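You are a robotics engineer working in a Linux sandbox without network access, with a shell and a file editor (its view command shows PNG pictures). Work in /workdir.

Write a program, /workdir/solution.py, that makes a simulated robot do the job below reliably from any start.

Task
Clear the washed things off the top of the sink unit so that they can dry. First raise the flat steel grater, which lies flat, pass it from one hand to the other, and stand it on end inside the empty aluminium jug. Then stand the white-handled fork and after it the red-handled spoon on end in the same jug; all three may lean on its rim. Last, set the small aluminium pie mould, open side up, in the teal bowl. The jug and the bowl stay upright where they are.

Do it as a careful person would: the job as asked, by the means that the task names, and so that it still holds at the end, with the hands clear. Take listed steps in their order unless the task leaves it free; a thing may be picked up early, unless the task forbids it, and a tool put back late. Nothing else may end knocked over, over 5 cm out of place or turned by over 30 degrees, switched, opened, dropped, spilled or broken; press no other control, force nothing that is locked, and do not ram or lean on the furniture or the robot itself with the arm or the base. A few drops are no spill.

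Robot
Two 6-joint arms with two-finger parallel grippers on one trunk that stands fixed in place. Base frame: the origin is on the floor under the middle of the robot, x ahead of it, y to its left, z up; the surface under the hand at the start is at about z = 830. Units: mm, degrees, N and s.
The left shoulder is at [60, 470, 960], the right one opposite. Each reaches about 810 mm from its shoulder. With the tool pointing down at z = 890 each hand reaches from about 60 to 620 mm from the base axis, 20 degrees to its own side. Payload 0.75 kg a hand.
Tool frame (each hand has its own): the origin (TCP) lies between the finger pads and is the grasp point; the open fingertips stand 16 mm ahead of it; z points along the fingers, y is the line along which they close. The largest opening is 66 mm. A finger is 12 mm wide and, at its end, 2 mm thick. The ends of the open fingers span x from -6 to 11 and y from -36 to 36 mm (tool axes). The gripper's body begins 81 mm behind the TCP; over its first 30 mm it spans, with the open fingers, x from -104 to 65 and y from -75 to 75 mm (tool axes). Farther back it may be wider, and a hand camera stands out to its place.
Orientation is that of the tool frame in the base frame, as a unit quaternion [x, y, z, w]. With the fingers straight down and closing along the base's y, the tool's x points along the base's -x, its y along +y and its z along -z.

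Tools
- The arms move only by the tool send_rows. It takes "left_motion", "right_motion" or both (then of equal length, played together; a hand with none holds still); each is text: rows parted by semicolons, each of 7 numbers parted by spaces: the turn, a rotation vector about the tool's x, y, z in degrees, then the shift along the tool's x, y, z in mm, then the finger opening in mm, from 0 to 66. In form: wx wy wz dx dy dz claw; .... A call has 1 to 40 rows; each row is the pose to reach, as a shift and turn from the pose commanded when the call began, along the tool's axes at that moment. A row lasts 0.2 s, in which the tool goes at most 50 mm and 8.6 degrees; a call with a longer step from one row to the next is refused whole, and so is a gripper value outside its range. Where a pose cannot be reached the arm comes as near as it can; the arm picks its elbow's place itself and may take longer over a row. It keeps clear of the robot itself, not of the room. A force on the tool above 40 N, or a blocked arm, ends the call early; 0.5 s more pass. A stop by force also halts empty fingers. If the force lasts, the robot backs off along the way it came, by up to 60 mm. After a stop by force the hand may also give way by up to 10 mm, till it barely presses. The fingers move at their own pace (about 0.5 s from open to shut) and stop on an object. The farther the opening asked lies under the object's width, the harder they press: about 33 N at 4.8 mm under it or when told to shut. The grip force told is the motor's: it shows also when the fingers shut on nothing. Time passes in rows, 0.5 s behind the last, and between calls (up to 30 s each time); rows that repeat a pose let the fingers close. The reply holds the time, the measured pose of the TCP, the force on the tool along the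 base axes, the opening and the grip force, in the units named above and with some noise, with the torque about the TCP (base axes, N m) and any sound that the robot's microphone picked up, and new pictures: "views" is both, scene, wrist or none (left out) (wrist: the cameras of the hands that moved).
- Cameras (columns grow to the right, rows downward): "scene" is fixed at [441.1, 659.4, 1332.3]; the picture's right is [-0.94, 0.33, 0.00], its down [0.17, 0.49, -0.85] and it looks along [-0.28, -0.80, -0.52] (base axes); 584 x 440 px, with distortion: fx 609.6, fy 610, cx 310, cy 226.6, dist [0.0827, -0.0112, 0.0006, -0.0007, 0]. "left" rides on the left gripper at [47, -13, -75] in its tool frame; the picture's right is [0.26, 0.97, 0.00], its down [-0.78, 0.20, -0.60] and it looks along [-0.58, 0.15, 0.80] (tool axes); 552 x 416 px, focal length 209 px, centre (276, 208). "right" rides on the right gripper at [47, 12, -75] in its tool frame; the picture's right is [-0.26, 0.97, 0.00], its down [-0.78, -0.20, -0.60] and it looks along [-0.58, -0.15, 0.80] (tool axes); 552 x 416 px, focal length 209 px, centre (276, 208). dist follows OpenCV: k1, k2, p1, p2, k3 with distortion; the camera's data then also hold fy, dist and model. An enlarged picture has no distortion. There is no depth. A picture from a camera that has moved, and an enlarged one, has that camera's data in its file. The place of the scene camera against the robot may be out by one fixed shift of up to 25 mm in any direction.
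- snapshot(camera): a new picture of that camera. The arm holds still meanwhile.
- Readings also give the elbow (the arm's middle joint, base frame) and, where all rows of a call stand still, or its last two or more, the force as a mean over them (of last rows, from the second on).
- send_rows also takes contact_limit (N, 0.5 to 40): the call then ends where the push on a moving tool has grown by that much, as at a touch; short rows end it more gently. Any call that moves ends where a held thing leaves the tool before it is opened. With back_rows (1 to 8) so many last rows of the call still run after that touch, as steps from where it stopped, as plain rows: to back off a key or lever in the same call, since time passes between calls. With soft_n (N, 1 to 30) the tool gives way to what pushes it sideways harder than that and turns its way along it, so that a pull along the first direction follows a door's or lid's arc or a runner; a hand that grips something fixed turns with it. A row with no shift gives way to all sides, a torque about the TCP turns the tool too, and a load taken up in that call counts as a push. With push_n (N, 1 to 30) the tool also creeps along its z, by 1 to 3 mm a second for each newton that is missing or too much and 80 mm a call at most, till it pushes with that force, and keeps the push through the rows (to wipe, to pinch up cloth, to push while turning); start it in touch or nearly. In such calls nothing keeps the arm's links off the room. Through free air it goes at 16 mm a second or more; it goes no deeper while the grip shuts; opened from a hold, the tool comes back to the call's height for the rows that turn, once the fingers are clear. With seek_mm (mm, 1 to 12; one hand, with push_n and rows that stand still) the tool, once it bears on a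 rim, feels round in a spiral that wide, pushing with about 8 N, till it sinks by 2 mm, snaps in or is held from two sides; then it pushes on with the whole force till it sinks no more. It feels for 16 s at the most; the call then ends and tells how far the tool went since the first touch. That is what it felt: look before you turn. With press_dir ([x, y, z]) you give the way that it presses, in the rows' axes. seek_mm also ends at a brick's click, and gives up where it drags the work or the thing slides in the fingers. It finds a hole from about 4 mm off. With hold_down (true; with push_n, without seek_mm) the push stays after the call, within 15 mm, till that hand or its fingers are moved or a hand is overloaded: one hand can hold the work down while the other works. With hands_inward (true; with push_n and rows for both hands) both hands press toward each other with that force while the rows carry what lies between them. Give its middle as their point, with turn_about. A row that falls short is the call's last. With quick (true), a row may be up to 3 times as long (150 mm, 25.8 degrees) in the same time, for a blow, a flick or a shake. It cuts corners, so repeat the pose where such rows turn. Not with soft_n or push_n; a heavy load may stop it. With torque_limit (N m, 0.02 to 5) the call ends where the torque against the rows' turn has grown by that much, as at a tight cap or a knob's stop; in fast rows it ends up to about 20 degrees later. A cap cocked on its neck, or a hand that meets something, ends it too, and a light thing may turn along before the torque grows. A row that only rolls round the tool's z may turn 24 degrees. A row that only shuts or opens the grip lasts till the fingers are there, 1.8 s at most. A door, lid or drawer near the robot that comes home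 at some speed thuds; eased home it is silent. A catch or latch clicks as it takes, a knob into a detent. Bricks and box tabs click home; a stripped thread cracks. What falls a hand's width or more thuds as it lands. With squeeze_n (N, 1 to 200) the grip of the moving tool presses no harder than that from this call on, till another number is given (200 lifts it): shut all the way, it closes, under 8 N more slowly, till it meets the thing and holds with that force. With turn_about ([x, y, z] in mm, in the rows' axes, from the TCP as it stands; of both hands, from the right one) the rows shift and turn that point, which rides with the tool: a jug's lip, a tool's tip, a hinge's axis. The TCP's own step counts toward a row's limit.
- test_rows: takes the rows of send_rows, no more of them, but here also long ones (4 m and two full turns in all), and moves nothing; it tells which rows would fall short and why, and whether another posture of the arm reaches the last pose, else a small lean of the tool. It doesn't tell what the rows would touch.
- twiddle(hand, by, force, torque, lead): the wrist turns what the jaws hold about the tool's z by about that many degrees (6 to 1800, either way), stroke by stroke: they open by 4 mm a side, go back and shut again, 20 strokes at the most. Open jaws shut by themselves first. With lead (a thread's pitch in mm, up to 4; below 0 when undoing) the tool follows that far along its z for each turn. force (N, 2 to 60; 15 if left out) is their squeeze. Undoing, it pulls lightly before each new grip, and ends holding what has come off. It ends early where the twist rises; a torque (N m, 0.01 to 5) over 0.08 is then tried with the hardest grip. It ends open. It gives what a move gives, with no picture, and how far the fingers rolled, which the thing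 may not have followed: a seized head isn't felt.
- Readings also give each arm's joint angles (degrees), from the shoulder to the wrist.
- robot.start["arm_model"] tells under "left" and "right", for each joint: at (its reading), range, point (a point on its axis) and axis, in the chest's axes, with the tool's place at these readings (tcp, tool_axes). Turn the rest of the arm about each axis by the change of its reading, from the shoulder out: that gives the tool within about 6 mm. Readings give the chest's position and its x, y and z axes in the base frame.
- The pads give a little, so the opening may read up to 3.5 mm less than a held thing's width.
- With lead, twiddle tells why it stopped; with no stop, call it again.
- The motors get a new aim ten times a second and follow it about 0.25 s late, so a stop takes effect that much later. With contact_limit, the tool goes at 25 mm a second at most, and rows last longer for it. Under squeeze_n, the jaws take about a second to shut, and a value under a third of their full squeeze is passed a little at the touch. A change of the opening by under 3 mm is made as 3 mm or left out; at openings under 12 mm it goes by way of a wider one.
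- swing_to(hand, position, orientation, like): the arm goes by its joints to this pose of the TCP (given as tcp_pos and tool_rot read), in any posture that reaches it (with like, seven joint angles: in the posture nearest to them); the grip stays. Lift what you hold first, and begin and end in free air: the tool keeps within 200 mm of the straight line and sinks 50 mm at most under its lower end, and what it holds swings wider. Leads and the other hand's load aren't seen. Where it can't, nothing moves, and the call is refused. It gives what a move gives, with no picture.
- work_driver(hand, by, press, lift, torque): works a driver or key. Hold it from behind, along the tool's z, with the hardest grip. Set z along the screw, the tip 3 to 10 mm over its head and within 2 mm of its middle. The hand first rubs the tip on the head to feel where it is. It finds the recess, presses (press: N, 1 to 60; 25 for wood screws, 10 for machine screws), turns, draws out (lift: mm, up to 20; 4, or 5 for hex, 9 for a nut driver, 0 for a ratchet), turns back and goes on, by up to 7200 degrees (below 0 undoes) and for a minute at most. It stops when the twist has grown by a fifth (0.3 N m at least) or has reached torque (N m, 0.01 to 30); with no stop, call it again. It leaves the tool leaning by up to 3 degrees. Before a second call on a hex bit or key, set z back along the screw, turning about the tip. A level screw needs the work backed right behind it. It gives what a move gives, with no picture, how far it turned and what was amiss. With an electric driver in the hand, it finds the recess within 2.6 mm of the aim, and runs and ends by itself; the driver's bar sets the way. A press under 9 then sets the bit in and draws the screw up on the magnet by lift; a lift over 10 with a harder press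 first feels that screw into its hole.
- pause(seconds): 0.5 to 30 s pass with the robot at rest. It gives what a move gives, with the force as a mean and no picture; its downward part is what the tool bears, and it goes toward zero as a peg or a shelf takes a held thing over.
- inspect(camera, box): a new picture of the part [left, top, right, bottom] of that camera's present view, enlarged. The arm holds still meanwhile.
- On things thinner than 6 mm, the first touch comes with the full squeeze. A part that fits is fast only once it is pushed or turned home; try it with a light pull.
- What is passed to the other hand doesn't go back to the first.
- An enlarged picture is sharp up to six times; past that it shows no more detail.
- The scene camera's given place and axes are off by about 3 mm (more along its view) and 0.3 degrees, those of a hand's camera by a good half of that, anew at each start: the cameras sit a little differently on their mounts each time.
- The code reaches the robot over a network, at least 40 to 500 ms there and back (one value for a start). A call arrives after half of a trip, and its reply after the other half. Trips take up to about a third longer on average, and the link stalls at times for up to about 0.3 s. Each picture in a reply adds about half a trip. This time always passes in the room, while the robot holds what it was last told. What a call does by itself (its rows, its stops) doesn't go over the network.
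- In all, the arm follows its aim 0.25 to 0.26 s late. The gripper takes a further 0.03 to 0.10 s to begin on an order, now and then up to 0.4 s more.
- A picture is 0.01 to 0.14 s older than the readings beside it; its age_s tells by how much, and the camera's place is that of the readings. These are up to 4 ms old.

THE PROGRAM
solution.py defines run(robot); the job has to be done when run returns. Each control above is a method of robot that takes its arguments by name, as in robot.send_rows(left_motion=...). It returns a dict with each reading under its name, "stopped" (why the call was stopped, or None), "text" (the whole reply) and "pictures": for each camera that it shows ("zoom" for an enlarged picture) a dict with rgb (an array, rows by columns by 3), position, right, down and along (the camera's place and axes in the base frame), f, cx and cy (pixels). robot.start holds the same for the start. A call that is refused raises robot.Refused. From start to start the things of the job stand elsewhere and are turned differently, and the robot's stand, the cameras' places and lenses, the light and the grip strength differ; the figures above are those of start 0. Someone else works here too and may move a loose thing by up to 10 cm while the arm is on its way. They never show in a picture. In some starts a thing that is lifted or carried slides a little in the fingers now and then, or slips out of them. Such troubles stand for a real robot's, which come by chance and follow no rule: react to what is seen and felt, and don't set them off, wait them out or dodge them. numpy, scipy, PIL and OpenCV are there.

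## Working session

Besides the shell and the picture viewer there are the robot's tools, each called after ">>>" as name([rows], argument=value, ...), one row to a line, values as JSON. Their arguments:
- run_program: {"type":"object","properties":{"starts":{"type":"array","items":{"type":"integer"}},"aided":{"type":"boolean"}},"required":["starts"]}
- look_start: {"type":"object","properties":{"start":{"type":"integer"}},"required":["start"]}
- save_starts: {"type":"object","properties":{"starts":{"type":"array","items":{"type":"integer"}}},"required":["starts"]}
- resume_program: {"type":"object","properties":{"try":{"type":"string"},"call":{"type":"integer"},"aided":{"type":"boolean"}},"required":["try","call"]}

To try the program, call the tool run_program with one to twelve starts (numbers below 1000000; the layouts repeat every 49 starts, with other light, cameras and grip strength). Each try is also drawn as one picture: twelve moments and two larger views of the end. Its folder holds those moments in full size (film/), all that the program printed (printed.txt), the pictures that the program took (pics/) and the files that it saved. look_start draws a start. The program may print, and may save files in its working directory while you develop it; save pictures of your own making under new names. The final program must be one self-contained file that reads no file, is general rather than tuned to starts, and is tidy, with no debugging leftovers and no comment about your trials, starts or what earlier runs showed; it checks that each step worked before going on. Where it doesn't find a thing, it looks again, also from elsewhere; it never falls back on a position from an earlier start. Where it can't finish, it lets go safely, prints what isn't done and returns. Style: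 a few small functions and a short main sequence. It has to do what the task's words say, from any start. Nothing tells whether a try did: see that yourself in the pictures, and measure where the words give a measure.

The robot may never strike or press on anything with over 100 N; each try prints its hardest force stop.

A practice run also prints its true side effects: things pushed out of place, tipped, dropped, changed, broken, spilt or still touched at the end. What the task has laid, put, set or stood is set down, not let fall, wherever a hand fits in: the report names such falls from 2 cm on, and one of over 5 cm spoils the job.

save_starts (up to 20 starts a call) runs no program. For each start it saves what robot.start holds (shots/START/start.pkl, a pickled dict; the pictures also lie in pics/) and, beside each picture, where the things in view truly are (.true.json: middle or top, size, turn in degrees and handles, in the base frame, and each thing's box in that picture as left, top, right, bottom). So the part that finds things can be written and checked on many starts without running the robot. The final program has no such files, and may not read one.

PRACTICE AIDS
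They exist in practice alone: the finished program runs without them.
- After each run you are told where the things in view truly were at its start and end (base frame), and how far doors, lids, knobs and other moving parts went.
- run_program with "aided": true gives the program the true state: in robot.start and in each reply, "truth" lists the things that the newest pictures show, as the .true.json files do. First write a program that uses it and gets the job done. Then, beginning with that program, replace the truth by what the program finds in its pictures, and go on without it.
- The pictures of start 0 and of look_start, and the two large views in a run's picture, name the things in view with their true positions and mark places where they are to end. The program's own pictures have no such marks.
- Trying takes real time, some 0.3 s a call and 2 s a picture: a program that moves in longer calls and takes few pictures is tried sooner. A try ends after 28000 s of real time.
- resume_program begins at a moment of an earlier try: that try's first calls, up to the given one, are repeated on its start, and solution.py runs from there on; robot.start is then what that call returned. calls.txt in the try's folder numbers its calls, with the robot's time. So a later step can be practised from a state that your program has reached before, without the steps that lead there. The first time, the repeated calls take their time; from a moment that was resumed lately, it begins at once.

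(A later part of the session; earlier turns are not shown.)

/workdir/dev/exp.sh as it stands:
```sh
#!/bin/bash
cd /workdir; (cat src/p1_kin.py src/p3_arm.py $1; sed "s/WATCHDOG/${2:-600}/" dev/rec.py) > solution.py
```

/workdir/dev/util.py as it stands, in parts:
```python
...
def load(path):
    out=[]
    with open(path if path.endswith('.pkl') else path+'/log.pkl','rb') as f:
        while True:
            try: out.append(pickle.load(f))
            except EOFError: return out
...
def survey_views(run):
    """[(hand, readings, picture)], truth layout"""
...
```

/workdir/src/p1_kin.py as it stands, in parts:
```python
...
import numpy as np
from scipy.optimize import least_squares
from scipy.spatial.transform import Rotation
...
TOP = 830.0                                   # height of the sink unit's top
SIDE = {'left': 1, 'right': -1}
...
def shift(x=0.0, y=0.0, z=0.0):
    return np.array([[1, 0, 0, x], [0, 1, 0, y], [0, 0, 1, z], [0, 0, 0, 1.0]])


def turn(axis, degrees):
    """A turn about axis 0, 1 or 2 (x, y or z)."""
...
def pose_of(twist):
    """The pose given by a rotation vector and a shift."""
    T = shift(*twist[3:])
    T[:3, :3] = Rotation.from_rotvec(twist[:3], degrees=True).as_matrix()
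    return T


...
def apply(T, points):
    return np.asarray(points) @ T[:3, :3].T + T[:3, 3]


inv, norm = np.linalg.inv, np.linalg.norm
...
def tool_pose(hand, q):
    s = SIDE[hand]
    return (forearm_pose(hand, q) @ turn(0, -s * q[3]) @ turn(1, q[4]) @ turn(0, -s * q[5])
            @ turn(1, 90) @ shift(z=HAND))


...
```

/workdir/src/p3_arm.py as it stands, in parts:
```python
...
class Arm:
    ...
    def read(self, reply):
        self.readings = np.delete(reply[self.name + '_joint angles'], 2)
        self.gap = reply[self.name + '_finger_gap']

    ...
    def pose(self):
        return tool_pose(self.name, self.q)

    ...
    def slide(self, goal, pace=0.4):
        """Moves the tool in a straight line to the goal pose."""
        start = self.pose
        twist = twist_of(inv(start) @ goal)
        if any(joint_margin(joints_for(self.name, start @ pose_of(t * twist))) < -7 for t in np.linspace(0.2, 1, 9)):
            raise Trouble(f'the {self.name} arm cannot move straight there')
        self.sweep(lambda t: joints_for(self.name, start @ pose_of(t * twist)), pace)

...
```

View /workdir/v/w1.png

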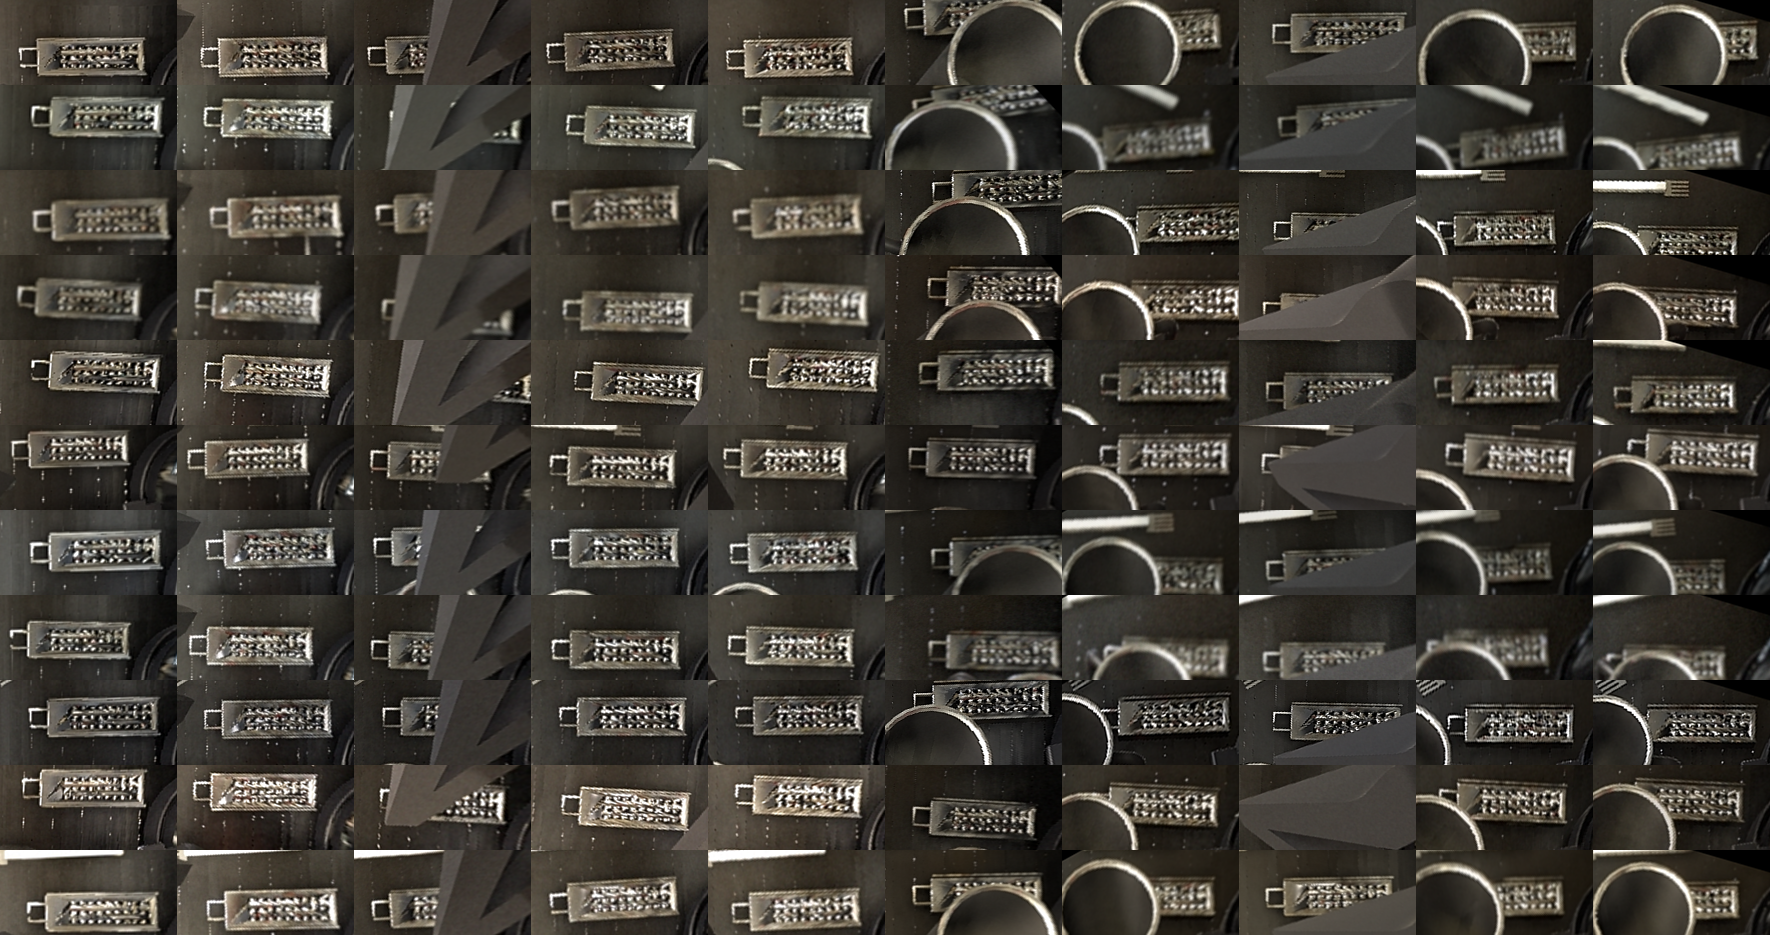

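View /workdir/v/w2.png

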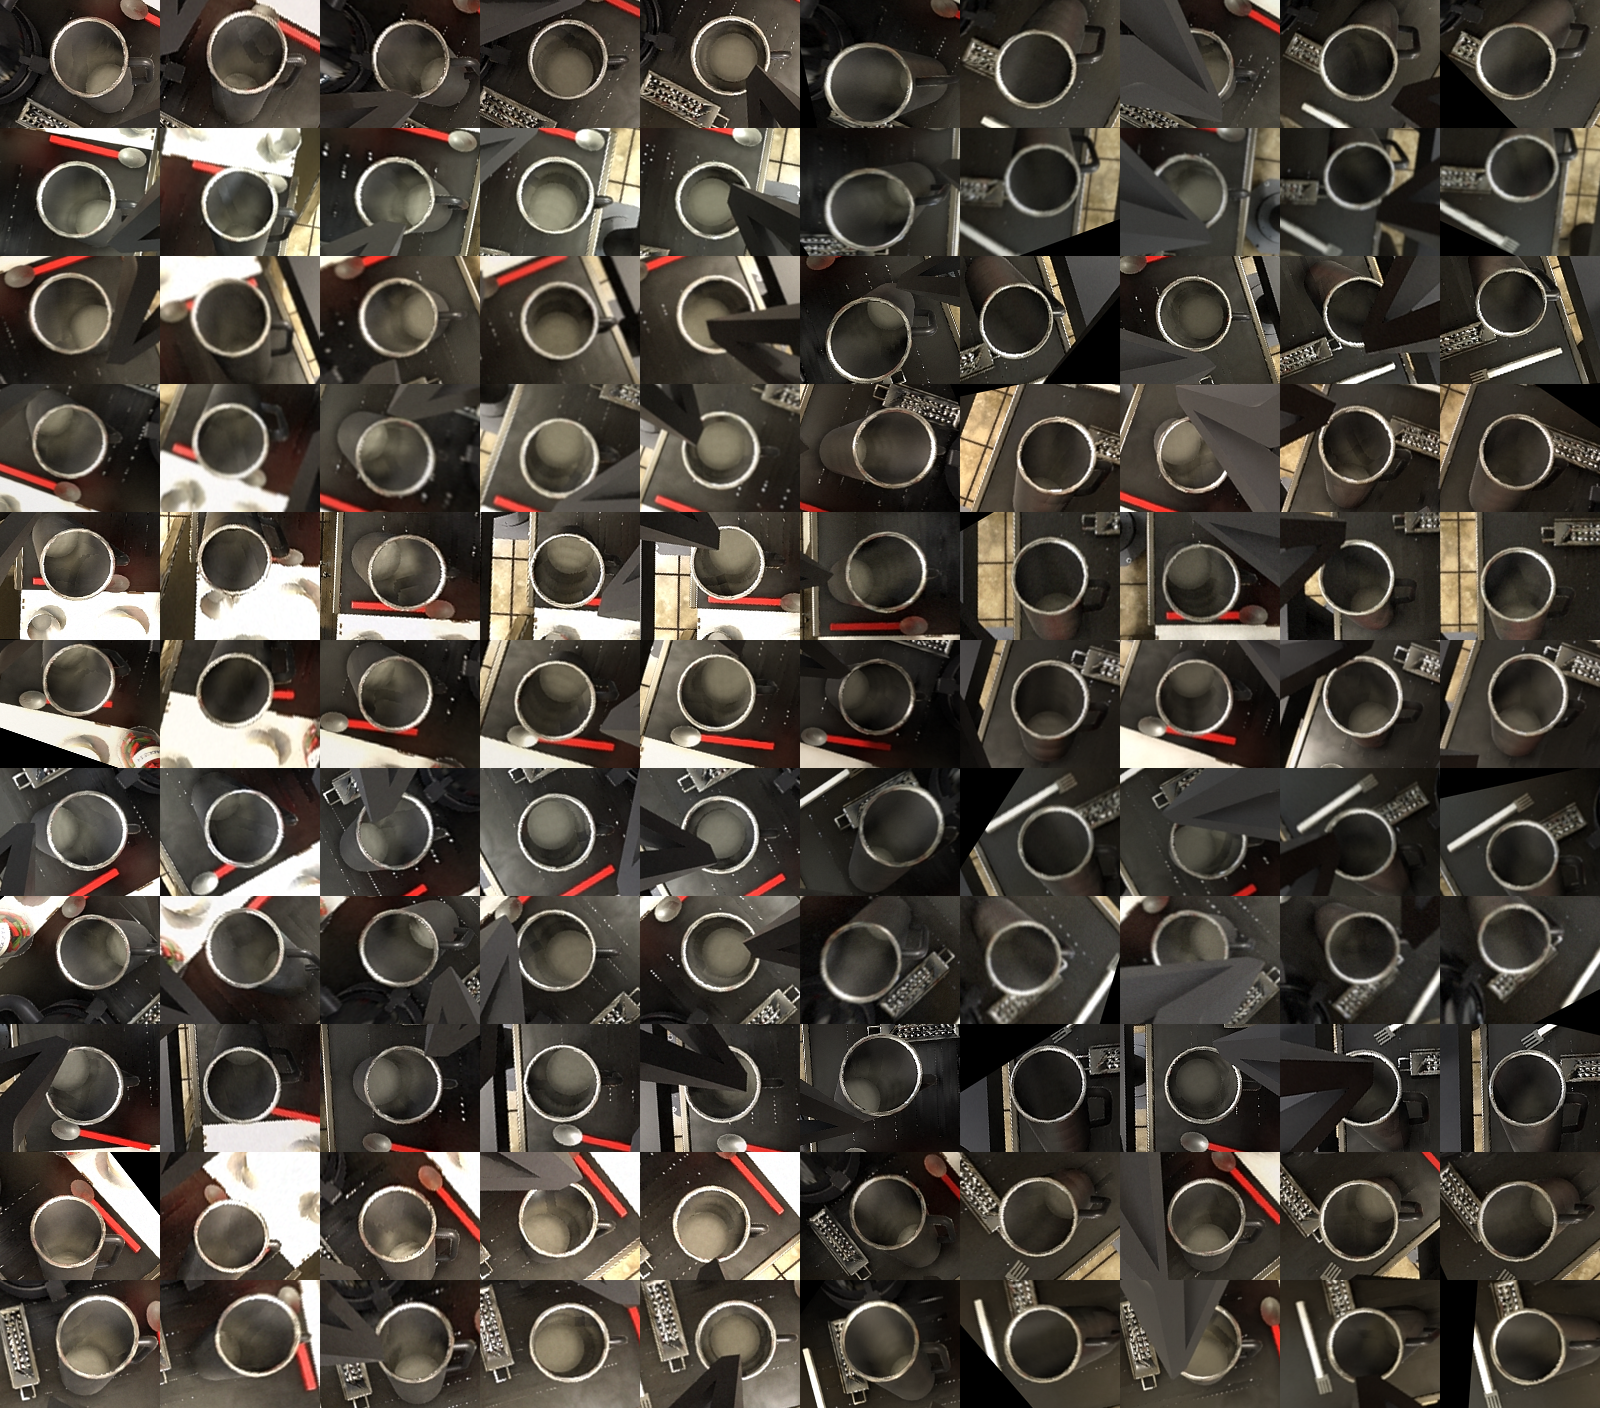

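```bash
cd /workdir; cat > src/p2_see.py <<'E'


# ---------------------------------------------------------------- the things' shapes
# A shape is a list of edge samples: a point and the normals of the two faces that meet there.
# A sample lies on the outline where its first face looks at the camera and the second away.

def box(length, width, height, x=0.0, z=0.0):
    half, samples = np.array([length, width, height]) / 2, []
    for a, b in itertools.permutations(np.r_[np.eye(3), -np.eye(3)], 2):
        along = np.cross(a, b)
        count = int(3 + abs(along) @ half / 4) if along.any() else 0
        samples += [[(a + b + along * ((2 * i + 1) / count - 1)) * half + [x, 0, z + half[2]], a, b]
                    for i in range(count)]
    return np.array(samples)


def ring(length, width, z, x=0.0, outward=1, taper=9.0):
    c, s = np.cos(np.arange(36) * np.pi / 18), np.sin(np.arange(36) * np.pi / 18)
    points = np.c_[x + c * length / 2, s * width / 2, z + 0 * c]
    normals = np.c_[c * width, s * length, 0 * c] / np.hypot(c * width, s * length)[:, None]
    return np.stack([points, np.tile(Z, (36, 1)), outward * normals - taper * Z], 1)


CUES = {'bright': lambda r, g, b: np.log(r + g + b + 0.2),
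        'dark': lambda r, g, b: -2 * np.log(r + g + b + 0.6),
        'white': lambda r, g, b: np.minimum(r, b) ** 1.5,
        'red': lambda r, g, b: np.maximum(r - np.maximum(g, b), 0) / (r + 0.15),
        'teal': lambda r, g, b: np.maximum(np.minimum(g, b) - r, 0) / (g + 0.15)}


class Thing:
    """Its body stands out in a cue; its tail (a head, loop or handle, along x) tells how it is turned."""

    def __init__(self, name, cue, body, tail=None, span=(0, 0), turns=range(0, 180, 3)):
        self.name, self.cue, self.body, self.tail, self.span, self.turns = name, cue, body, tail, span, turns
        self.pose = None


def make_things():
    return [Thing('grater', 'bright', box(142, 48, 10), box(22, 24, 2, x=82, z=4), (-71, 93)),
            Thing('fork', 'white', box(147, 12, 7), box(30, 24, 2, x=96, z=3), (-73.5, 111.5)),
            Thing('spoon', 'red', box(124, 12, 7), ring(50, 36, 7, x=85), (-62, 110)),
            Thing('mould', 'dark', ring(62, 54, 23, taper=0.8), turns=range(0, 180, 20)),
            Thing('bowl', 'teal', ring(121, 121, 51, taper=0.6), turns=[0]),
            Thing('jug', 'bright', np.r_[ring(95, 95, 114), ring(85, 85, 114, outward=-1)],
                  box(30, 10, 70, x=68, z=32), turns=[0])]


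# ---------------------------------------------------------------- seeing

FINGERS = [[(0, 135), (215, 132), (215, 175), (100, 365), (70, 416), (0, 416)],     # in the left picture
           [(330, 170), (352, 165), (470, 215), (552, 230), (552, 416), (375, 416)]]
AREA = np.array([[190, -640], [600, 330]])      # the part of the top on which things may lie


class View:
    """A picture from an arm's camera."""

    def __init__(self, arm, picture):
        self.arm, self.readings, self.rgb = arm, arm.readings, picture['rgb']
        self.focal, self.centre = picture['f'], np.array([picture['cx'], picture['cy']])
        told = shift(*picture['position'])
        told[:3, :3] = np.c_[picture['right'], picture['down'], picture['along']]
        self.mount = inv(tool_pose(arm.name, self.readings)) @ told
        free = cv2.fillPoly(np.ones(self.rgb.shape[:2], 'f4'), np.int32(FINGERS), 0)[:, ::SIDE[arm.name]]
        self.free = cv2.erode(free, np.ones((7, 7)))
        self.cues = {}

    def camera(self, errors=None):
        errors = self.arm.errors if errors is None else errors
        return tool_pose(self.arm.name, self.readings + errors[:6]) @ self.mount @ pose_of(errors[6:])

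    def cue(self, name):
        if name not in self.cues:
            colours = cv2.GaussianBlur(self.rgb.astype('f4') / 255, (0, 0), 0.7)
            self.cues[name] = CUES[name](*np.moveaxis(colours, 2, 0))
        return self.cues[name]

    def pixels(self, points):
        """Where points given in the camera's axes show in the picture."""
        return self.centre + self.focal * points[..., :2] / np.maximum(points[..., 2:], 1)


def sample(image, pixels):
    return cv2.remap(image, pixels.astype('f4'), None, cv2.INTER_LINEAR)


def outline(shape, eye):
    """The points and tangents of the samples that make the outline as seen from eye."""
    facing = np.einsum('ikj,ij->ik', shape[:, 1:], eye - shape[:, 0]) > 0
    shape = shape[facing[:, 0] & ~facing[:, 1]]
    tangents = np.cross(shape[:, 1], shape[:, 2])
    return shape[:, 0], tangents / norm(tangents, axis=1)[:, None]


def profiles(view, cue, shape, pose, reach):
    """How the cue drops along lines that cross the outline outward, reach mm to either side."""
    relative = inv(view.camera()) @ pose
    points, tangents = outline(shape, inv(relative)[:3, 3])
    seen = apply(relative, points)
    at = view.pixels(seen)
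    along = view.pixels(apply(relative, points + tangents)) - at
    across = np.c_[-along[:, 1], along[:, 0]] / (norm(along, axis=1)[:, None] + 1e-9)
    step = np.maximum(reach * view.focal / np.maximum(seen[:, 2:], 20), 2) / 8
    lines = at[:, None] + (step * np.arange(-8, 9))[..., None] * across[:, None]
    half = np.maximum(1, step)[:, None] * across[:, None]
    drop = sample(view.cue(cue), lines - half) - sample(view.cue(cue), lines + half)
    clear = sample(view.free, lines).min(1) > 0.9
    return points[clear], tangents[clear], lines[clear], drop[clear], clear.mean()


class Sighting:
    """The edges of a thing's body that a view shows near a pose, as rays from the camera."""

    def __init__(self, view, thing, pose, reach):
        self.view, self.thing = view, thing
        points, tangents, lines, drop, self.shown = profiles(view, thing.cue, thing.body, pose, reach)
        rows = np.arange(len(drop))
        best = 1 + np.argmax(drop[:, 1:-1] * np.cos(np.arange(-7, 8) / 7), 1)
        before, peak, after = (drop[rows, best + k] for k in (-1, 0, 1))
        nudge = np.clip((after - before) / (2 * (2 * peak - before - after) + 1e-9), -1, 1)
        found = lines[rows, best] + nudge[:, None] * (lines[:, 1] - lines[:, 0])
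        sharp = (peak > 0.1) & (abs(nudge) < 1)
        self.points, self.tangents, self.tried = points[sharp], tangents[sharp], max(len(rows), 1)
        self.rays = np.c_[(found - view.centre) / view.focal, np.ones(len(rows))][sharp]

    def misses(self, relative):
        """By how much, in units of their noise, the rays miss the edges of the thing at this pose to the camera."""
        normals = np.cross(self.tangents @ relative[:3, :3].T, self.rays)
        distances = np.sum(apply(relative, self.points) * normals, 1) / norm(normals, axis=1)
        return distances / (0.4 + norm(relative[:3, 3]) / 500)

    def fit(self, pose, freedom):
        """The pose that suits the edges best; freedom tells how far each part of its twist may go."""
        relative = inv(self.view.camera()) @ pose
        best = least_squares(lambda v: np.r_[self.misses(relative @ pose_of(v * freedom)), v], np.zeros(6),
                             loss='cauchy', xtol=1e-3, ftol=1e-3)
        self.quality = np.sum(abs(best.fun[:-6]) < 1.5) / self.tried
        self.pose = pose @ pose_of(best.x * freedom)
        return self.pose


def guesses(view, thing, area, scales):
    """The poses on the top at which the body's outline suits the picture best, found in a view from above."""
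    points, tangents = outline(thing.body, 1e4 * Z)
    height, camera = TOP + points[:, 2].mean() - 3, view.camera()
    xs, ys = (np.arange(low - 90, high + 90, 2.0) for low, high in area.T)
    pixels = view.pixels(apply(inv(camera), np.stack(np.broadcast_arrays(xs, ys[:, None], height), -1)))
    above = cv2.GaussianBlur(sample(view.cue(thing.cue), pixels), (0, 0), 1.0)
    slope = np.dstack(np.gradient(above)[::-1])
    slope *= (cv2.erode(sample(view.free, pixels), np.ones((5, 5))) / np.hypot(norm(slope, axis=2), 0.1))[..., None]
    found = []
    for angle, scale in itertools.product(thing.turns, scales):
        spin, template = turn(2, angle)[:3, :3], np.zeros((91, 91, 2), 'f4')
        cells = np.rint(45 + scale * points @ spin.T / 2).astype(int)
        np.add.at(template, (cells[:, 1], cells[:, 0]), np.cross(Z, tangents @ spin.T)[:, :2] / len(points))
        _, score, _, (i, j) = cv2.minMaxLoc(cv2.matchTemplate(slope, template, cv2.TM_CCORR))
        place = camera[:3, 3] + (np.array([xs[i + 45], ys[j + 45], height]) - camera[:3, 3]) / scale
        found.append((score, shift(*place - (height - TOP) * Z) @ turn(2, angle)))
    return sorted(found, key=lambda guess: -guess[0])
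E
cat > dev/lib.py <<'E'
import sys,os; sys.path.insert(0,'/workdir/dev')
from util import *
np.set_printoptions(linewidth=200,suppress=True,precision=1)
for _p in sorted(glob.glob('/workdir/src/p*.py')): exec(compile(open(_p).read(),_p,'exec'))
def note(*a): pass
class FakeArm:
    def __init__(s,name): s.name=name; s.errors=np.zeros(12); s.opening=66
def views_of(run):
    V,L=survey_views(run); arms={h:FakeArm(h) for h in SIDE}; out=[]
    for h,q,p in V: arms[h].readings=q; out.append(View(arms[h],p))
    return arms,out,L
OFF={'grater':-11,'fork':-19,'spoon':-24}
def true_pose(L,name):
    x,y,a=L[name]
    if name=='grater': a+=180
    return shift(x,y,TOP)@turn(2,a)@shift(OFF.get(name,0))
def draw(im,view,shape,pose,col,k=1):
    rel=inv(view.camera())@pose; p,_=outline(shape,inv(rel)[:3,3])
    for u in view.pixels(apply(rel,p)): cv2.circle(im,tuple(np.int32(((u+.5)*k-.5)*16).tolist()),12,col,-1,cv2.LINE_AA,4)
E
cat > /tmp/c.py <<'E'
import sys; sys.path.insert(0,'/workdir/dev')
from lib import *
import time
R={}
for s in range(11):
    arms,V,L=views_of(f'runs/009_start{s}'); t0=time.time()
    for i,v in enumerate(V):
        for th in make_things():
            sc,P=guesses(v,th,AREA,[1] if len(th.turns)>10 else np.arange(.88,1.19,.04))[0]
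            for reach in (6,4,3):
                S=Sighting(v,th,P,reach); P=S.fit(P,np.array([2,2,10,10,10,8]))
            e=norm((P-true_pose(L,th.name))[:2,3])
            R.setdefault(th.name,[]).append((s,i,sc,S.quality,S.shown,e,P[2,3]-TOP))
    print(s,time.time()-t0,flush=True)
pickle.dump(R,open('/tmp/R.pkl','wb'))
for k,r in R.items():
    r=np.array(r); ok=r[:,5]<55
    print(k,ok.sum(),'true: score',np.percentile(r[ok,2],[0,10,50])*100,'quality',np.percentile(r[ok,3],[0,10,25,50])*100,'| false: score',np.sort(r[~ok,2])[-4:]*100,'quality',np.sort(r[~ok,3])[-4:]*100)
E
OMP_NUM_THREADS=1 timeout 550 python3 /tmp/c.py
```

```text
0 200.97039651870728
1 207.22159218788147
```

```bash
cd /workdir; pkill -f /tmp/c.py; cat > /tmp/d.py <<'E'
import sys; sys.path.insert(0,'/workdir/dev')
from lib import *
import time
print(cv2.__version__,cv2.getNumThreads(),np.__version__)
a=np.random.rand(575,295,2).astype('f4'); t=np.random.rand(91,91,2).astype('f4')
def T(n,f,k=5):
    t0=time.process_time(); w=time.time()
    for _ in range(k): f()
    print(n,round((time.process_time()-t0)/k*1000,1),'ms cpu',round((time.time()-w)/k*1000,1),'ms wall')
T('mt2',lambda:cv2.matchTemplate(a,t,cv2.TM_CCORR))
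a1=a[...,0].copy(); t1=t[...,0].copy()
T('mt1',lambda:cv2.matchTemplate(a1,t1,cv2.TM_CCORR))
def sl():
    s=np.zeros((485,205),'f4')
    for i in range(50): s+=a1[i:i+485,i:i+205]
T('slices',sl)
arms,V,L=views_of('runs/009_start0'); th=make_things()
T('guess jug',lambda:guesses(V[0],th[5],AREA,[1]),1)
P=guesses(V[0],th[5],AREA,[1])[0][1]
T('sight',lambda:Sighting(V[0],th[5],P,5)); S=Sighting(V[0],th[5],P,5)
T('fit',lambda:S.fit(P,np.array([2,2,10,10,10,8])),2)
E
OMP_NUM_THREADS=1 timeout 100 python3 /tmp/d.py
```

```text
4.12.0 2 2.3.5
mt2 88.9 ms cpu 90.1 ms wall
mt1 8.3 ms cpu 9.4 ms wall
slices 4.1 ms cpu 4.1 ms wall
guess jug 190.1 ms cpu 187.2 ms wall
sight 1.7 ms cpu 1.7 ms wall
fit 22.1 ms cpu 22.1 ms wall
```

```bash
cd /workdir; python3 - <<'E'
s=open('src/p2_see.py').read()
i=s.index('def guesses(')
s=s[:i]+'''def guesses(view, thing, area, scales):
    """The poses on the top at which the body's outline suits the picture best, found in a view from above."""
    points, tangents = outline(thing.body, 1e4 * Z)
    height, eye, cell = points[:, 2].mean() - 3, view.camera()[:3, 3], 2.5
    xs, ys = (low - 75 + cell * np.arange(fft.next_fast_len(int((high - low) / cell) + 60)) for low, high in area.T)
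    grid = np.stack(np.broadcast_arrays(xs, ys[:, None], TOP + height), -1)
    pixels = view.pixels(apply(inv(view.camera()), grid))
    dy, dx = np.gradient(cv2.GaussianBlur(sample(view.cue(thing.cue), pixels), (0, 0), 0.8))
    free = cv2.erode(sample(view.free, pixels), np.ones((3, 3)))
    slopes = fft.fft2(free * (dx + 1j * dy) / np.sqrt(dx * dx + dy * dy + 0.01))
    found = []
    for angle, scale in itertools.product(thing.turns, scales):
        spin, template = np.exp(1j * np.radians(angle)), np.zeros_like(slopes)
        cells = np.round(points @ [1, 1j, 0] * spin * scale / cell)
        np.add.at(template, (np.int32(cells.imag), np.int32(cells.real)), tangents @ [1j, -1, 0] * spin)
        scores = fft.ifft2(slopes * fft.fft2(template).conj()).real[30:-30, 30:-30] / len(points)
        place = eye + (grid[30:-30, 30:-30].reshape(-1, 3)[scores.argmax()] - eye) / scale
        found.append((scores.max(), shift(*place - height * Z) @ turn(2, angle)))
    return sorted(found, key=lambda guess: -guess[0])
'''
s=s.replace('range(0, 180, 3)','range(0, 180, 4)').replace('AREA = np.array([[190, -640], [600, 330]])','AREA = np.array([[215, -600], [570, 300]])')
open('src/p2_see.py','w').write(s)
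s=open('src/p1_kin.py').read()
s=s.replace('from scipy.optimize','from scipy import fft\nfrom scipy.optimize')
open('src/p1_kin.py','w').write(s)
E
sed -i 's/for s in range(11):/for s in range(int(sys.argv[1]),int(sys.argv[2])):/' /tmp/c.py
OMP_NUM_THREADS=1 timeout 200 python3 /tmp/c.py 0 11
```

```text
0 18.918967723846436
1 17.27170729637146
2 13.29444932937622
3 18.78698205947876
4 21.142369985580444
5 17.203452825546265
6 12.830590963363647
7 15.098530769348145
8 15.983290672302246
9 21.459157705307007
10 16.873241424560547
grater 72 true: score [48.2 64.8 85. ] quality [31.8 63.6 77.3 85.3] | false: score [63.1 65.  68.4 72.2] quality [57.6 65.2 75.4 80.3]
fork 86 true: score [57.8 70.  83.6] quality [23.2 40.7 50.  73.2] | false: score [75.1 77.  78.9 79.4] quality [82.1 87.  88.9 97.7]
spoon 97 true: score [22.3 44.  63. ] quality [24.  41.2 53.8 68. ] | false: score [29.7 31.  39.7 55.2] quality [35.3 46.7 55.9 86. ]
mould 55 true: score [59.6 69.5 79.3] quality [33.3 51.1 57.3 64.3] | false: score [78.5 78.6 79.5 81.4] quality [66.7 69.2 69.4 71. ]
bowl 64 true: score [ 1.2 35.3 64.8] quality [ 0.  56.4 70.9 83.3] | false: score [18.2 28.9 42.4 58.2] quality [ 0.  56.2 82.6 90.9]
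jug 109 true: score [28.1 52.1 74.9] quality [56.9 68.7 81.9 87.5] | false: score [28.8] quality [36.1]
```

```bash
cd /workdir; cat >> src/p2_see.py <<'E'


ERRORS = np.array([1, 1, 1, 2.5, 2.5, 2.5, 0.2, 0.2, 0.2, 1.5, 1.5, 1.5])       # their usual sizes


def calibrate(arms, sightings, leniency):
    """Finds the arms' errors and the things' places that best explain the sightings; odd ones count little."""
    things, views = list({s.thing: 0 for s in sightings}), list({s.view: 0 for s in sightings})
    flips = [turn(2, 180 * (s.pose[:3, 0] @ s.thing.pose[:3, 0] < 0)) for s in sightings]

    def unpack(v):
        errors = dict(zip(arms, v[:24].reshape(2, 12) * ERRORS))
        return errors, {t: t.pose @ shift(x, y) @ turn(2, a) for t, (x, y, a) in zip(things, v[24:].reshape(-1, 3))}

    def misses(v):
        errors, poses = unpack(v)
        cameras = {view: inv(view.camera(errors[view.arm])) for view in views}
        parts = [s.misses(cameras[s.view] @ poses[s.thing] @ flip) / 3 for s, flip in zip(sightings, flips)]
        sizes = [part @ part / leniency ** 2 + 1e-9 for part in parts]
        return np.concatenate([v[:24], v[24:] / 100] + [p * np.sqrt(np.log1p(k) / k) for p, k in zip(parts, sizes)])

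    start = np.r_[np.ravel([arm.errors / ERRORS for arm in arms]), np.zeros(3 * len(things))]
    errors, poses = unpack(least_squares(misses, start, ftol=1e-3, max_nfev=15).x)
    for arm in arms:
        arm.errors = errors[arm]
    for thing in things:
        thing.pose = poses[thing]
E
python3 - <<'E'
s=open('/workdir/src/p2_see.py').read()
s=s.replace('''        self.quality = np.sum(abs(best.fun[:-6]) < 1.5) / self.tried
''','''        good = abs(best.fun[:-6]) < 2
        self.points, self.tangents, self.rays = self.points[good], self.tangents[good], self.rays[good]
        self.quality = good.sum() / self.tried
''')
open('/workdir/src/p2_see.py','w').write(s)
E
cat > dev/truecal.py <<'E'
"""calibrate with the true thing poses -> runs/X/cal.pkl"""
import sys; sys.path.insert(0,'/workdir/dev')
from lib import *
def truecal(run):
    arms,V,L=views_of(run); things=[t for t in make_things() if t.name in('grater','fork','spoon','jug')]; S=[]
    for th in things:
        th.pose=true_pose(L,th.name)
        for v in V:
            c=th.pose[:2,3]; sc,P=guesses(v,th,np.array([c-50,c+50]),[1] if len(th.turns)>10 else np.arange(.88,1.19,.04))[0]
            for reach in (6,4,3):
                s=Sighting(v,th,P,reach); P=s.fit(P,np.array([2,2,10,10,10,8]))
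            if s.quality>.5 and s.shown>.6 and sc>.5: S.append(s)
    A=list(arms.values())
    def solve(S,l):
        flips=[turn(2,180*(s.pose[:3,0]@s.thing.pose[:3,0]<0)) for s in S]
        def f(v):
            e=dict(zip(A,v.reshape(2,12)*ERRORS)); cam={w:inv(w.camera(e[w.arm])) for w in V}
            parts=[s.misses(cam[s.view]@s.thing.pose@fl)/3 for s,fl in zip(S,flips)]; k=[p@p/l**2+1e-9 for p in parts]
            return np.concatenate([v]+[p*np.sqrt(np.log1p(a)/a) for p,a in zip(parts,k)])
        x=least_squares(f,np.ravel([a.errors/ERRORS for a in A]),ftol=1e-3,max_nfev=15).x.reshape(2,12)*ERRORS
        for a,e in zip(A,x): a.errors=e
    for l in (30,8,3): solve(S,l)
    pickle.dump({h:a.errors for h,a in arms.items()},open(run+'/cal.pkl','wb'))
    print(run,len(S),arms['left'].errors,arms['right'].errors)
if __name__=='__main__':
    for r in sys.argv[1:]: truecal(r)
E
OMP_NUM_THREADS=1 timeout 300 python3 dev/truecal.py runs/009_start{0,1,2,3,4,5,6,7,8,9,10}
cat > /tmp/e.py <<'E'
import sys; sys.path.insert(0,'/workdir/dev')
from lib import *
Z_={'grater':7,'fork':5,'spoon':5,'mould':23,'bowl':51,'jug':114}; box_={'grater':(-90,110,35),'fork':(-90,130,25),'spoon':(-90,130,25),'mould':(-45,45,45),'bowl':(-75,75,75),'jug':(-60,100,60)}
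acc={}; k=.25
for s in range(11):
    run=f'runs/009_start{s}'; arms,V,L=views_of(run)
    for h,e in pickle.load(open(run+'/cal.pkl','rb')).items(): arms[h].errors=e
    for n in Z_:
        P=true_pose(L,n); a,b,c=box_[n]; kk=k*2 if n in('bowl','jug') else k
        g=np.stack(np.broadcast_arrays(np.arange(a,b,kk),np.arange(c,-c,-kk)[:,None],Z_[n]),-1)
        for v in V:
            cam=v.camera(); d=cam[:3,3]-P[:3,3]
            if d[2]/norm(d)<.85: continue
            px=v.pixels(apply(inv(cam)@P,g)); m=sample(v.free,px)[...,None]; A=acc.setdefault(n,[0,0]); A[0]=A[0]+sample(v.rgb,px)*m; A[1]=A[1]+m
ims=[]
for n,(A,m) in acc.items():
    im=np.uint8(255*(A/np.maximum(m,1)/255)**.7).copy(); a,b,c=box_[n]; kk=k*2 if n in('bowl','jug') else k
    for x in range(-90,130,10):
        if a<=x<b: cv2.line(im,(int((x-a)/kk),0),(int((x-a)/kk),8 if x%50 else 20),(0,255,0))
    for y in range(-70,80,10): cv2.line(im,(0,int((c-y)/kk)),(8,int((c-y)/kk)),(0,255,0))
    th=[t for t in make_things() if t.name==n][0]
    for sh in (th.body,th.tail):
        if sh is not None:
            for p in outline(sh,1e4*Z)[0]: cv2.circle(im,(int((p[0]-a)/kk),int((c-p[1])/kk)),1,(0,255,255),-1)
    ims.append((n,im))
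ims=dict(ims); pad=lambda im,w,h=None: np.pad(im,((0,(h or im.shape[0])-im.shape[0]),(0,w-im.shape[1]),(0,0)))
cv2.imwrite('v/w.png',np.vstack([pad(ims[n],980) for n in('grater','fork','spoon')]+[np.hstack([pad(ims[n],ims[n].shape[1],360) for n in('mould','bowl','jug')])])[...,::-1])
E
OMP_NUM_THREADS=1 timeout 200 python3 /tmp/e.py
```

```text
runs/009_start0 26 [ 0.3  0.2 -0.5 -1.9  1.9 -2.4  0.   0.1  0.1  0.4 -0.6  1.6] [-1.3  0.3 -0.5  1.9  2.2 -0.1 -0.   0.1  0.1  1.   0.3  1.4]
runs/009_start1 26 [ 0.2  0.2  0.3  0.7 -1.2  2.2 -0.1  0.1  0.   0.3  0.9  0.4] [-2.  -0.5  0.4  4.4  0.6  2.3  0.1 -0.1 -0.1 -0.2  1.6  0.5]
runs/009_start2 27 [-0.9  0.1 -0.4  1.7  1.1 -2.7 -0.1  0.2  0.1  0.9 -0.3  0.4] [-1.2 -0.9  1.2  4.3 -0.7 -2.3  0.1  0.2  0.1  1.4  2.2 -2.1]
runs/009_start3 28 [ 0.1 -0.3  0.1 -1.1  0.4  3.  -0.2  0.  -0.   1.2  0.6 -0.8] [-0.3 -1.   1.3  1.5 -1.4 -2.5  0.1  0.2  0.1  1.8  2.3 -1. ]
runs/009_start4 29 [-0.  -0.   0.1  1.3 -1.   3.7  0.2  0.1  0.   0.5  1.  -2.1] [-0.7 -0.   0.7  1.8 -0.7 -1.   0.2  0.2  0.2  0.7 -0.8 -2.5]
runs/009_start5 29 [ 1.8  0.3 -0.2 -3.5 -1.9  1.3  0.  -0.  -0.   0.4 -1.1 -2. ] [ 0.1  0.3 -0.7 -1.1  1.4 -2.7 -0.1  0.1  0.   0.4  1.5 -0.3]
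runs/009_start6 28 [-0.1 -0.   0.2  0.5 -0.6 -1.3 -0.2 -0.   0.  -1.5  1.2  0.9] [-0.4 -0.9  1.8  2.6 -3.3  0.3 -0.1 -0.  -0.   0.8  1.5 -2.1]
runs/009_start7 24 [ 1.   0.2  0.1 -3.4  0.5  0.4  0.   0.2  0.1  1.6 -0.5  0.3] [ 0.1 -1.7  1.5  1.8 -3.2 -0.8 -0.1  0.1  0.   1.   1.5 -1.5]
runs/009_start8 29 [ 0.  -0.1  0.3  0.6 -0.8 -0.2  0.2 -0.  -0.   1.  -0.5  0.5] [-1.1  0.4 -0.4  1.6  1.4 -1.8 -0.1  0.   0.  -1.3  0.   1.9]
runs/009_start9 33 [ 0.7 -0.1  0.7 -0.8 -2.4  2.7 -0.1  0.  -0.   1.3  1.4  0.6] [ 0.7  0.2  0.4 -1.4 -1.1 -1.   0.1 -0.  -0.   0.5  0.4 -0.6]
runs/009_start10 27 [-0.3  0.5 -0.5 -0.6  2.6 -3.2 -0.1  0.2  0.1  1.  -0.1  1.6] [-0.2 -0.7  1.1  1.1 -1.2  1.2  0.2  0.1  0.1  1.  -0.8 -0.3]
```

View /workdir/v/w.png

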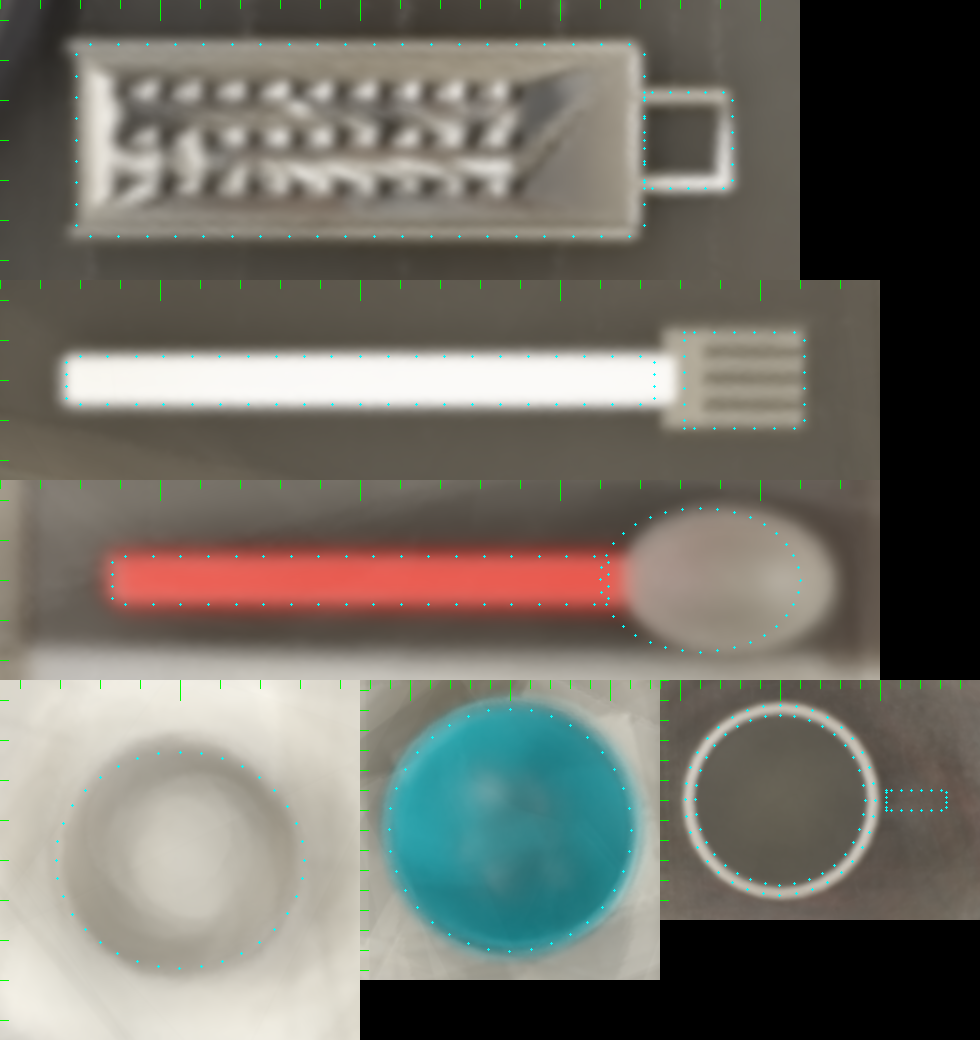

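```bash
cd /workdir
python3 - <<'E'
s=open('/workdir/src/p2_see.py').read()
s=s.replace("box(147, 12, 7), box(30, 24, 2, x=96, z=3), (-73.5, 111.5)","box(153, 12, 7), box(35, 25, 2, x=91, z=2), (-76, 109)")
s=s.replace("box(124, 12, 7), ring(50, 36, 7, x=85), (-62, 110)","box(129, 13, 7), ring(52, 38, 6, x=90), (-64, 116)")
s=s.replace("ring(62, 54, 23, taper=0.8), turns=range(0, 180, 20)","ring(61, 61, 23, taper=0.8), turns=[0]").replace("ring(121, 121, 51","ring(128, 128, 51")
open('/workdir/src/p2_see.py','w').write(s)
E
sed -i "s/OFF={.*/OFF={'grater':-11.3,'fork':-16.25,'spoon':-21.25}/" dev/lib.py
OMP_NUM_THREADS=1 timeout 300 python3 dev/truecal.py runs/009_start{0,1,2,3,4,5,6,7,8,9,10} > /dev/null
cat > /tmp/f.py <<'E'
import sys; sys.path.insert(0,'/workdir/dev')
from lib import *
D={}
for s in range(11):
    run=f'runs/009_start{s}'; arms,V,L=views_of(run)
    for h,e in pickle.load(open(run+'/cal.pkl','rb')).items(): arms[h].errors=e
    for th in make_things():
        P=true_pose(L,th.name)
        for v in V:
            S=Sighting(v,th,P,5); rel=inv(v.camera())@P
            if len(S.rays)<5: continue
            m=S.misses(rel)*(0.4+norm(rel[:3,3])/500); eye=inv(rel)[:3,3]
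            for p,t,r in zip(S.points,S.tangents,m):
                if abs(t[2])>.5: continue
                n=np.cross(t,Z); near=n@(eye-p)>0
                if th.name in('grater','fork','spoon'):
                    n=np.sign(p)*(1-abs(t)); key=(('+x' if n[0]>0 else '-x') if abs(t[1])>.5 else 'side','top' if p[2]>1 else 'bottom')
                else: key=(int(norm(p[:2])),'near' if p[:2]@(eye-p)[:2]>0 else 'far')
                D.setdefault((th.name,)+key,[]).append(r)
for k in sorted(D,key=str): print(k,len(D[k]),np.percentile(D[k],[16,50,84]))
E
OMP_NUM_THREADS=1 timeout 200 python3 /tmp/f.py
```

```text
('bowl', 63, 'far') 173 [-1.8 -0.5  1.5]
('bowl', 63, 'near') 82 [-2.  -0.2  1.4]
('bowl', 64, 'far') 404 [-1.9 -0.5  1.4]
('bowl', 64, 'near') 229 [-1.7 -0.3  1.2]
('fork', '+x', 'bottom') 145 [-1.9 -0.7  0.4]
('fork', '+x', 'top') 152 [-1.2 -0.7 -0.1]
('fork', '-x', 'bottom') 36 [-0.9  0.   1.2]
('fork', '-x', 'top') 234 [-1.7 -0.9  0. ]
('fork', 'side', 'bottom') 1391 [-1.7 -0.8 -0. ]
('fork', 'side', 'top') 1600 [-1.6 -0.9  0.1]
('grater', '+x', 'bottom') 514 [-2.5 -1.3 -0.3]
('grater', '+x', 'top') 95 [-1.9 -1.  -0.4]
('grater', '-x', 'top') 522 [-2.2 -1.2  0.2]
('grater', 'side', 'bottom') 1089 [-2.2  0.   1. ]
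('grater', 'side', 'top') 1624 [-0.7  0.5  1.2]
('jug', 42, 'far') 2055 [-1.3 -0.4  0.4]
('jug', 42, 'near') 1197 [-2.1 -0.9  0.2]
('jug', 47, 'far') 1829 [0.6 1.5 2.4]
('jug', 47, 'near') 1096 [0.3 1.3 2.3]
('mould', 30, 'far') 994 [-1.9 -0.8  0.4]
('mould', 30, 'near') 753 [-2.  -0.5  2.4]
('spoon', '+x', 'bottom') 56 [-2.  -0.9 -0.2]
('spoon', '+x', 'top') 235 [-0.9  0.1  1.1]
('spoon', '-x', 'bottom') 56 [0.5 1.6 2.6]
('spoon', '-x', 'top') 162 [-0.4  0.6  1.7]
('spoon', 'side', 'bottom') 1362 [0.1 0.9 1.8]
('spoon', 'side', 'top') 1314 [0.3 1.2 2. ]
```

```bash
cd /workdir; python3 - <<'E'
s=open('/workdir/src/p2_see.py').read()
s=s.replace("box(153, 12, 7)","box(152, 11, 7)").replace("box(129, 13, 7)","box(130, 14, 7)").replace("box(142, 48, 10)","box(140, 48, 10)")
s=s.replace("ring(61, 61, 23, taper=0.8)","np.r_[ring(60, 60, 23, taper=0.8), ring(33, 33, 2, outward=-1)]").replace("ring(128, 128, 51","ring(127, 127, 51").replace("ring(95, 95, 114), ring(85, 85, 114","ring(97, 97, 114), ring(86, 86, 114")
s=s.replace("height, eye, cell = points[:, 2].mean() - 3, view.camera()[:3, 3], 2.5","height, eye, cell = points[:, 2].max() - 3, view.camera()[:3, 3], 2.5")
open('/workdir/src/p2_see.py','w').write(s)
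E
OMP_NUM_THREADS=1 timeout 300 python3 dev/truecal.py runs/009_start{0,1,2,3,4,5,6,7,8,9,10} > /dev/null
cat > /tmp/c.py <<'E'
import sys; sys.path.insert(0,'/workdir/dev')
from lib import *
R={}; names=sys.argv[1].split(','); bad=[]
for s in range(11):
    run=f'runs/009_start{s}'; arms,V,L=views_of(run)
    for h,e in pickle.load(open(run+'/cal.pkl','rb')).items(): arms[h].errors=e
    for i,v in enumerate(V):
        for th in make_things():
            if th.name not in names: continue
            sc,P=guesses(v,th,AREA,[1])[0]
            for reach in (5,4):
                S=Sighting(v,th,P,reach); P=S.fit(P,np.array([.5,.5,10,10,10,2]))
            T=true_pose(L,th.name); e=norm((P-T)[:2,3]); d=v.camera()[:3,3]-P[:3,3]
            R.setdefault(th.name,[]).append((s,i,sc,S.quality,S.shown,e,d[2]/norm(d),Sighting(v,th,T,4).shown))
            if e>5 and S.quality>.6 and S.shown>.6:
                im=v.rgb.copy(); draw(im,v,th.body,P,(0,255,0)); c=np.clip(v.pixels(apply(inv(v.camera()),P[:3,3])).astype(int),70,[482,346])
                im=cv2.resize(im[c[1]-70:c[1]+70,c[0]-70:c[0]+70],(210,210)); cv2.putText(im,f'{s}.{i} {sc:.2f} q{S.quality:.2f} e{e:.0f}',(2,14),0,.5,(255,0,255),2); bad.append(im)
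for k,r in R.items():
    r=np.array(r); ok=r[:,5]<5; full=r[:,7]>.9
    print(k,'full',full.sum(),'found',(ok&full).sum(),'err',np.percentile(r[ok&full,5],[50,90]),'true: score',np.percentile(r[ok&full,2],[0,10,50])*100,'quality',np.percentile(r[ok&full,3],[0,10,50])*100,'| false: score',np.sort(r[~ok,2])[-4:]*100,'quality',np.sort(r[~ok,3])[-4:]*100)
bad=bad[:48]
while len(bad)%8 or not bad: bad.append(np.zeros((210,210,3),'u1'))
cv2.imwrite('v/w.png',np.vstack([np.hstack(bad[i:i+8]) for i in range(0,len(bad),8)])[...,::-1])
E
OMP_NUM_THREADS=1 timeout 400 python3 /tmp/c.py grater,fork,spoon,mould,bowl,jug
```

```text
grater full 79 found 55 err [1.5 3.8] true: score [50.2 72.  90.1] quality [27.3 51.5 87.9] | false: score [88.6 88.7 89.1 89.9] quality [90.5 93.9 95.5 95.5]
fork full 64 found 59 err [1.6 2.6] true: score [71.9 84.5 87.6] quality [43.1 53.1 81. ] | false: score [87.1 88.1 88.5 89.8] quality [82.8 84.5 89.7 97.7]
spoon full 79 found 66 err [1.6 3.6] true: score [20.6 61.3 77.5] quality [19.2 52.9 76.9] | false: score [72.9 75.8 77.7 84.5] quality [ 62.9  68.6  86.5 100. ]
mould full 77 found 10 err [3.8 4.5] true: score [67.5 70.6 73.1] quality [37.5 41.  47.9] | false: score [81.2 82.2 82.2 82.8] quality [47.2 48.6 52.5 55.6]
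bowl full 36 found 24 err [2.4 4.1] true: score [44.2 60.2 80.3] quality [54.5 73.9 86.1] | false: score [84.2 84.5 85.7 87.3] quality [ 87.5  88.9  95.7 100. ]
jug full 60 found 59 err [1.2 2.4] true: score [57.7 68.9 82.4] quality [76.4 83.1 94. ] | false: score [26.9 72.9] quality [30.6 83.3]
```

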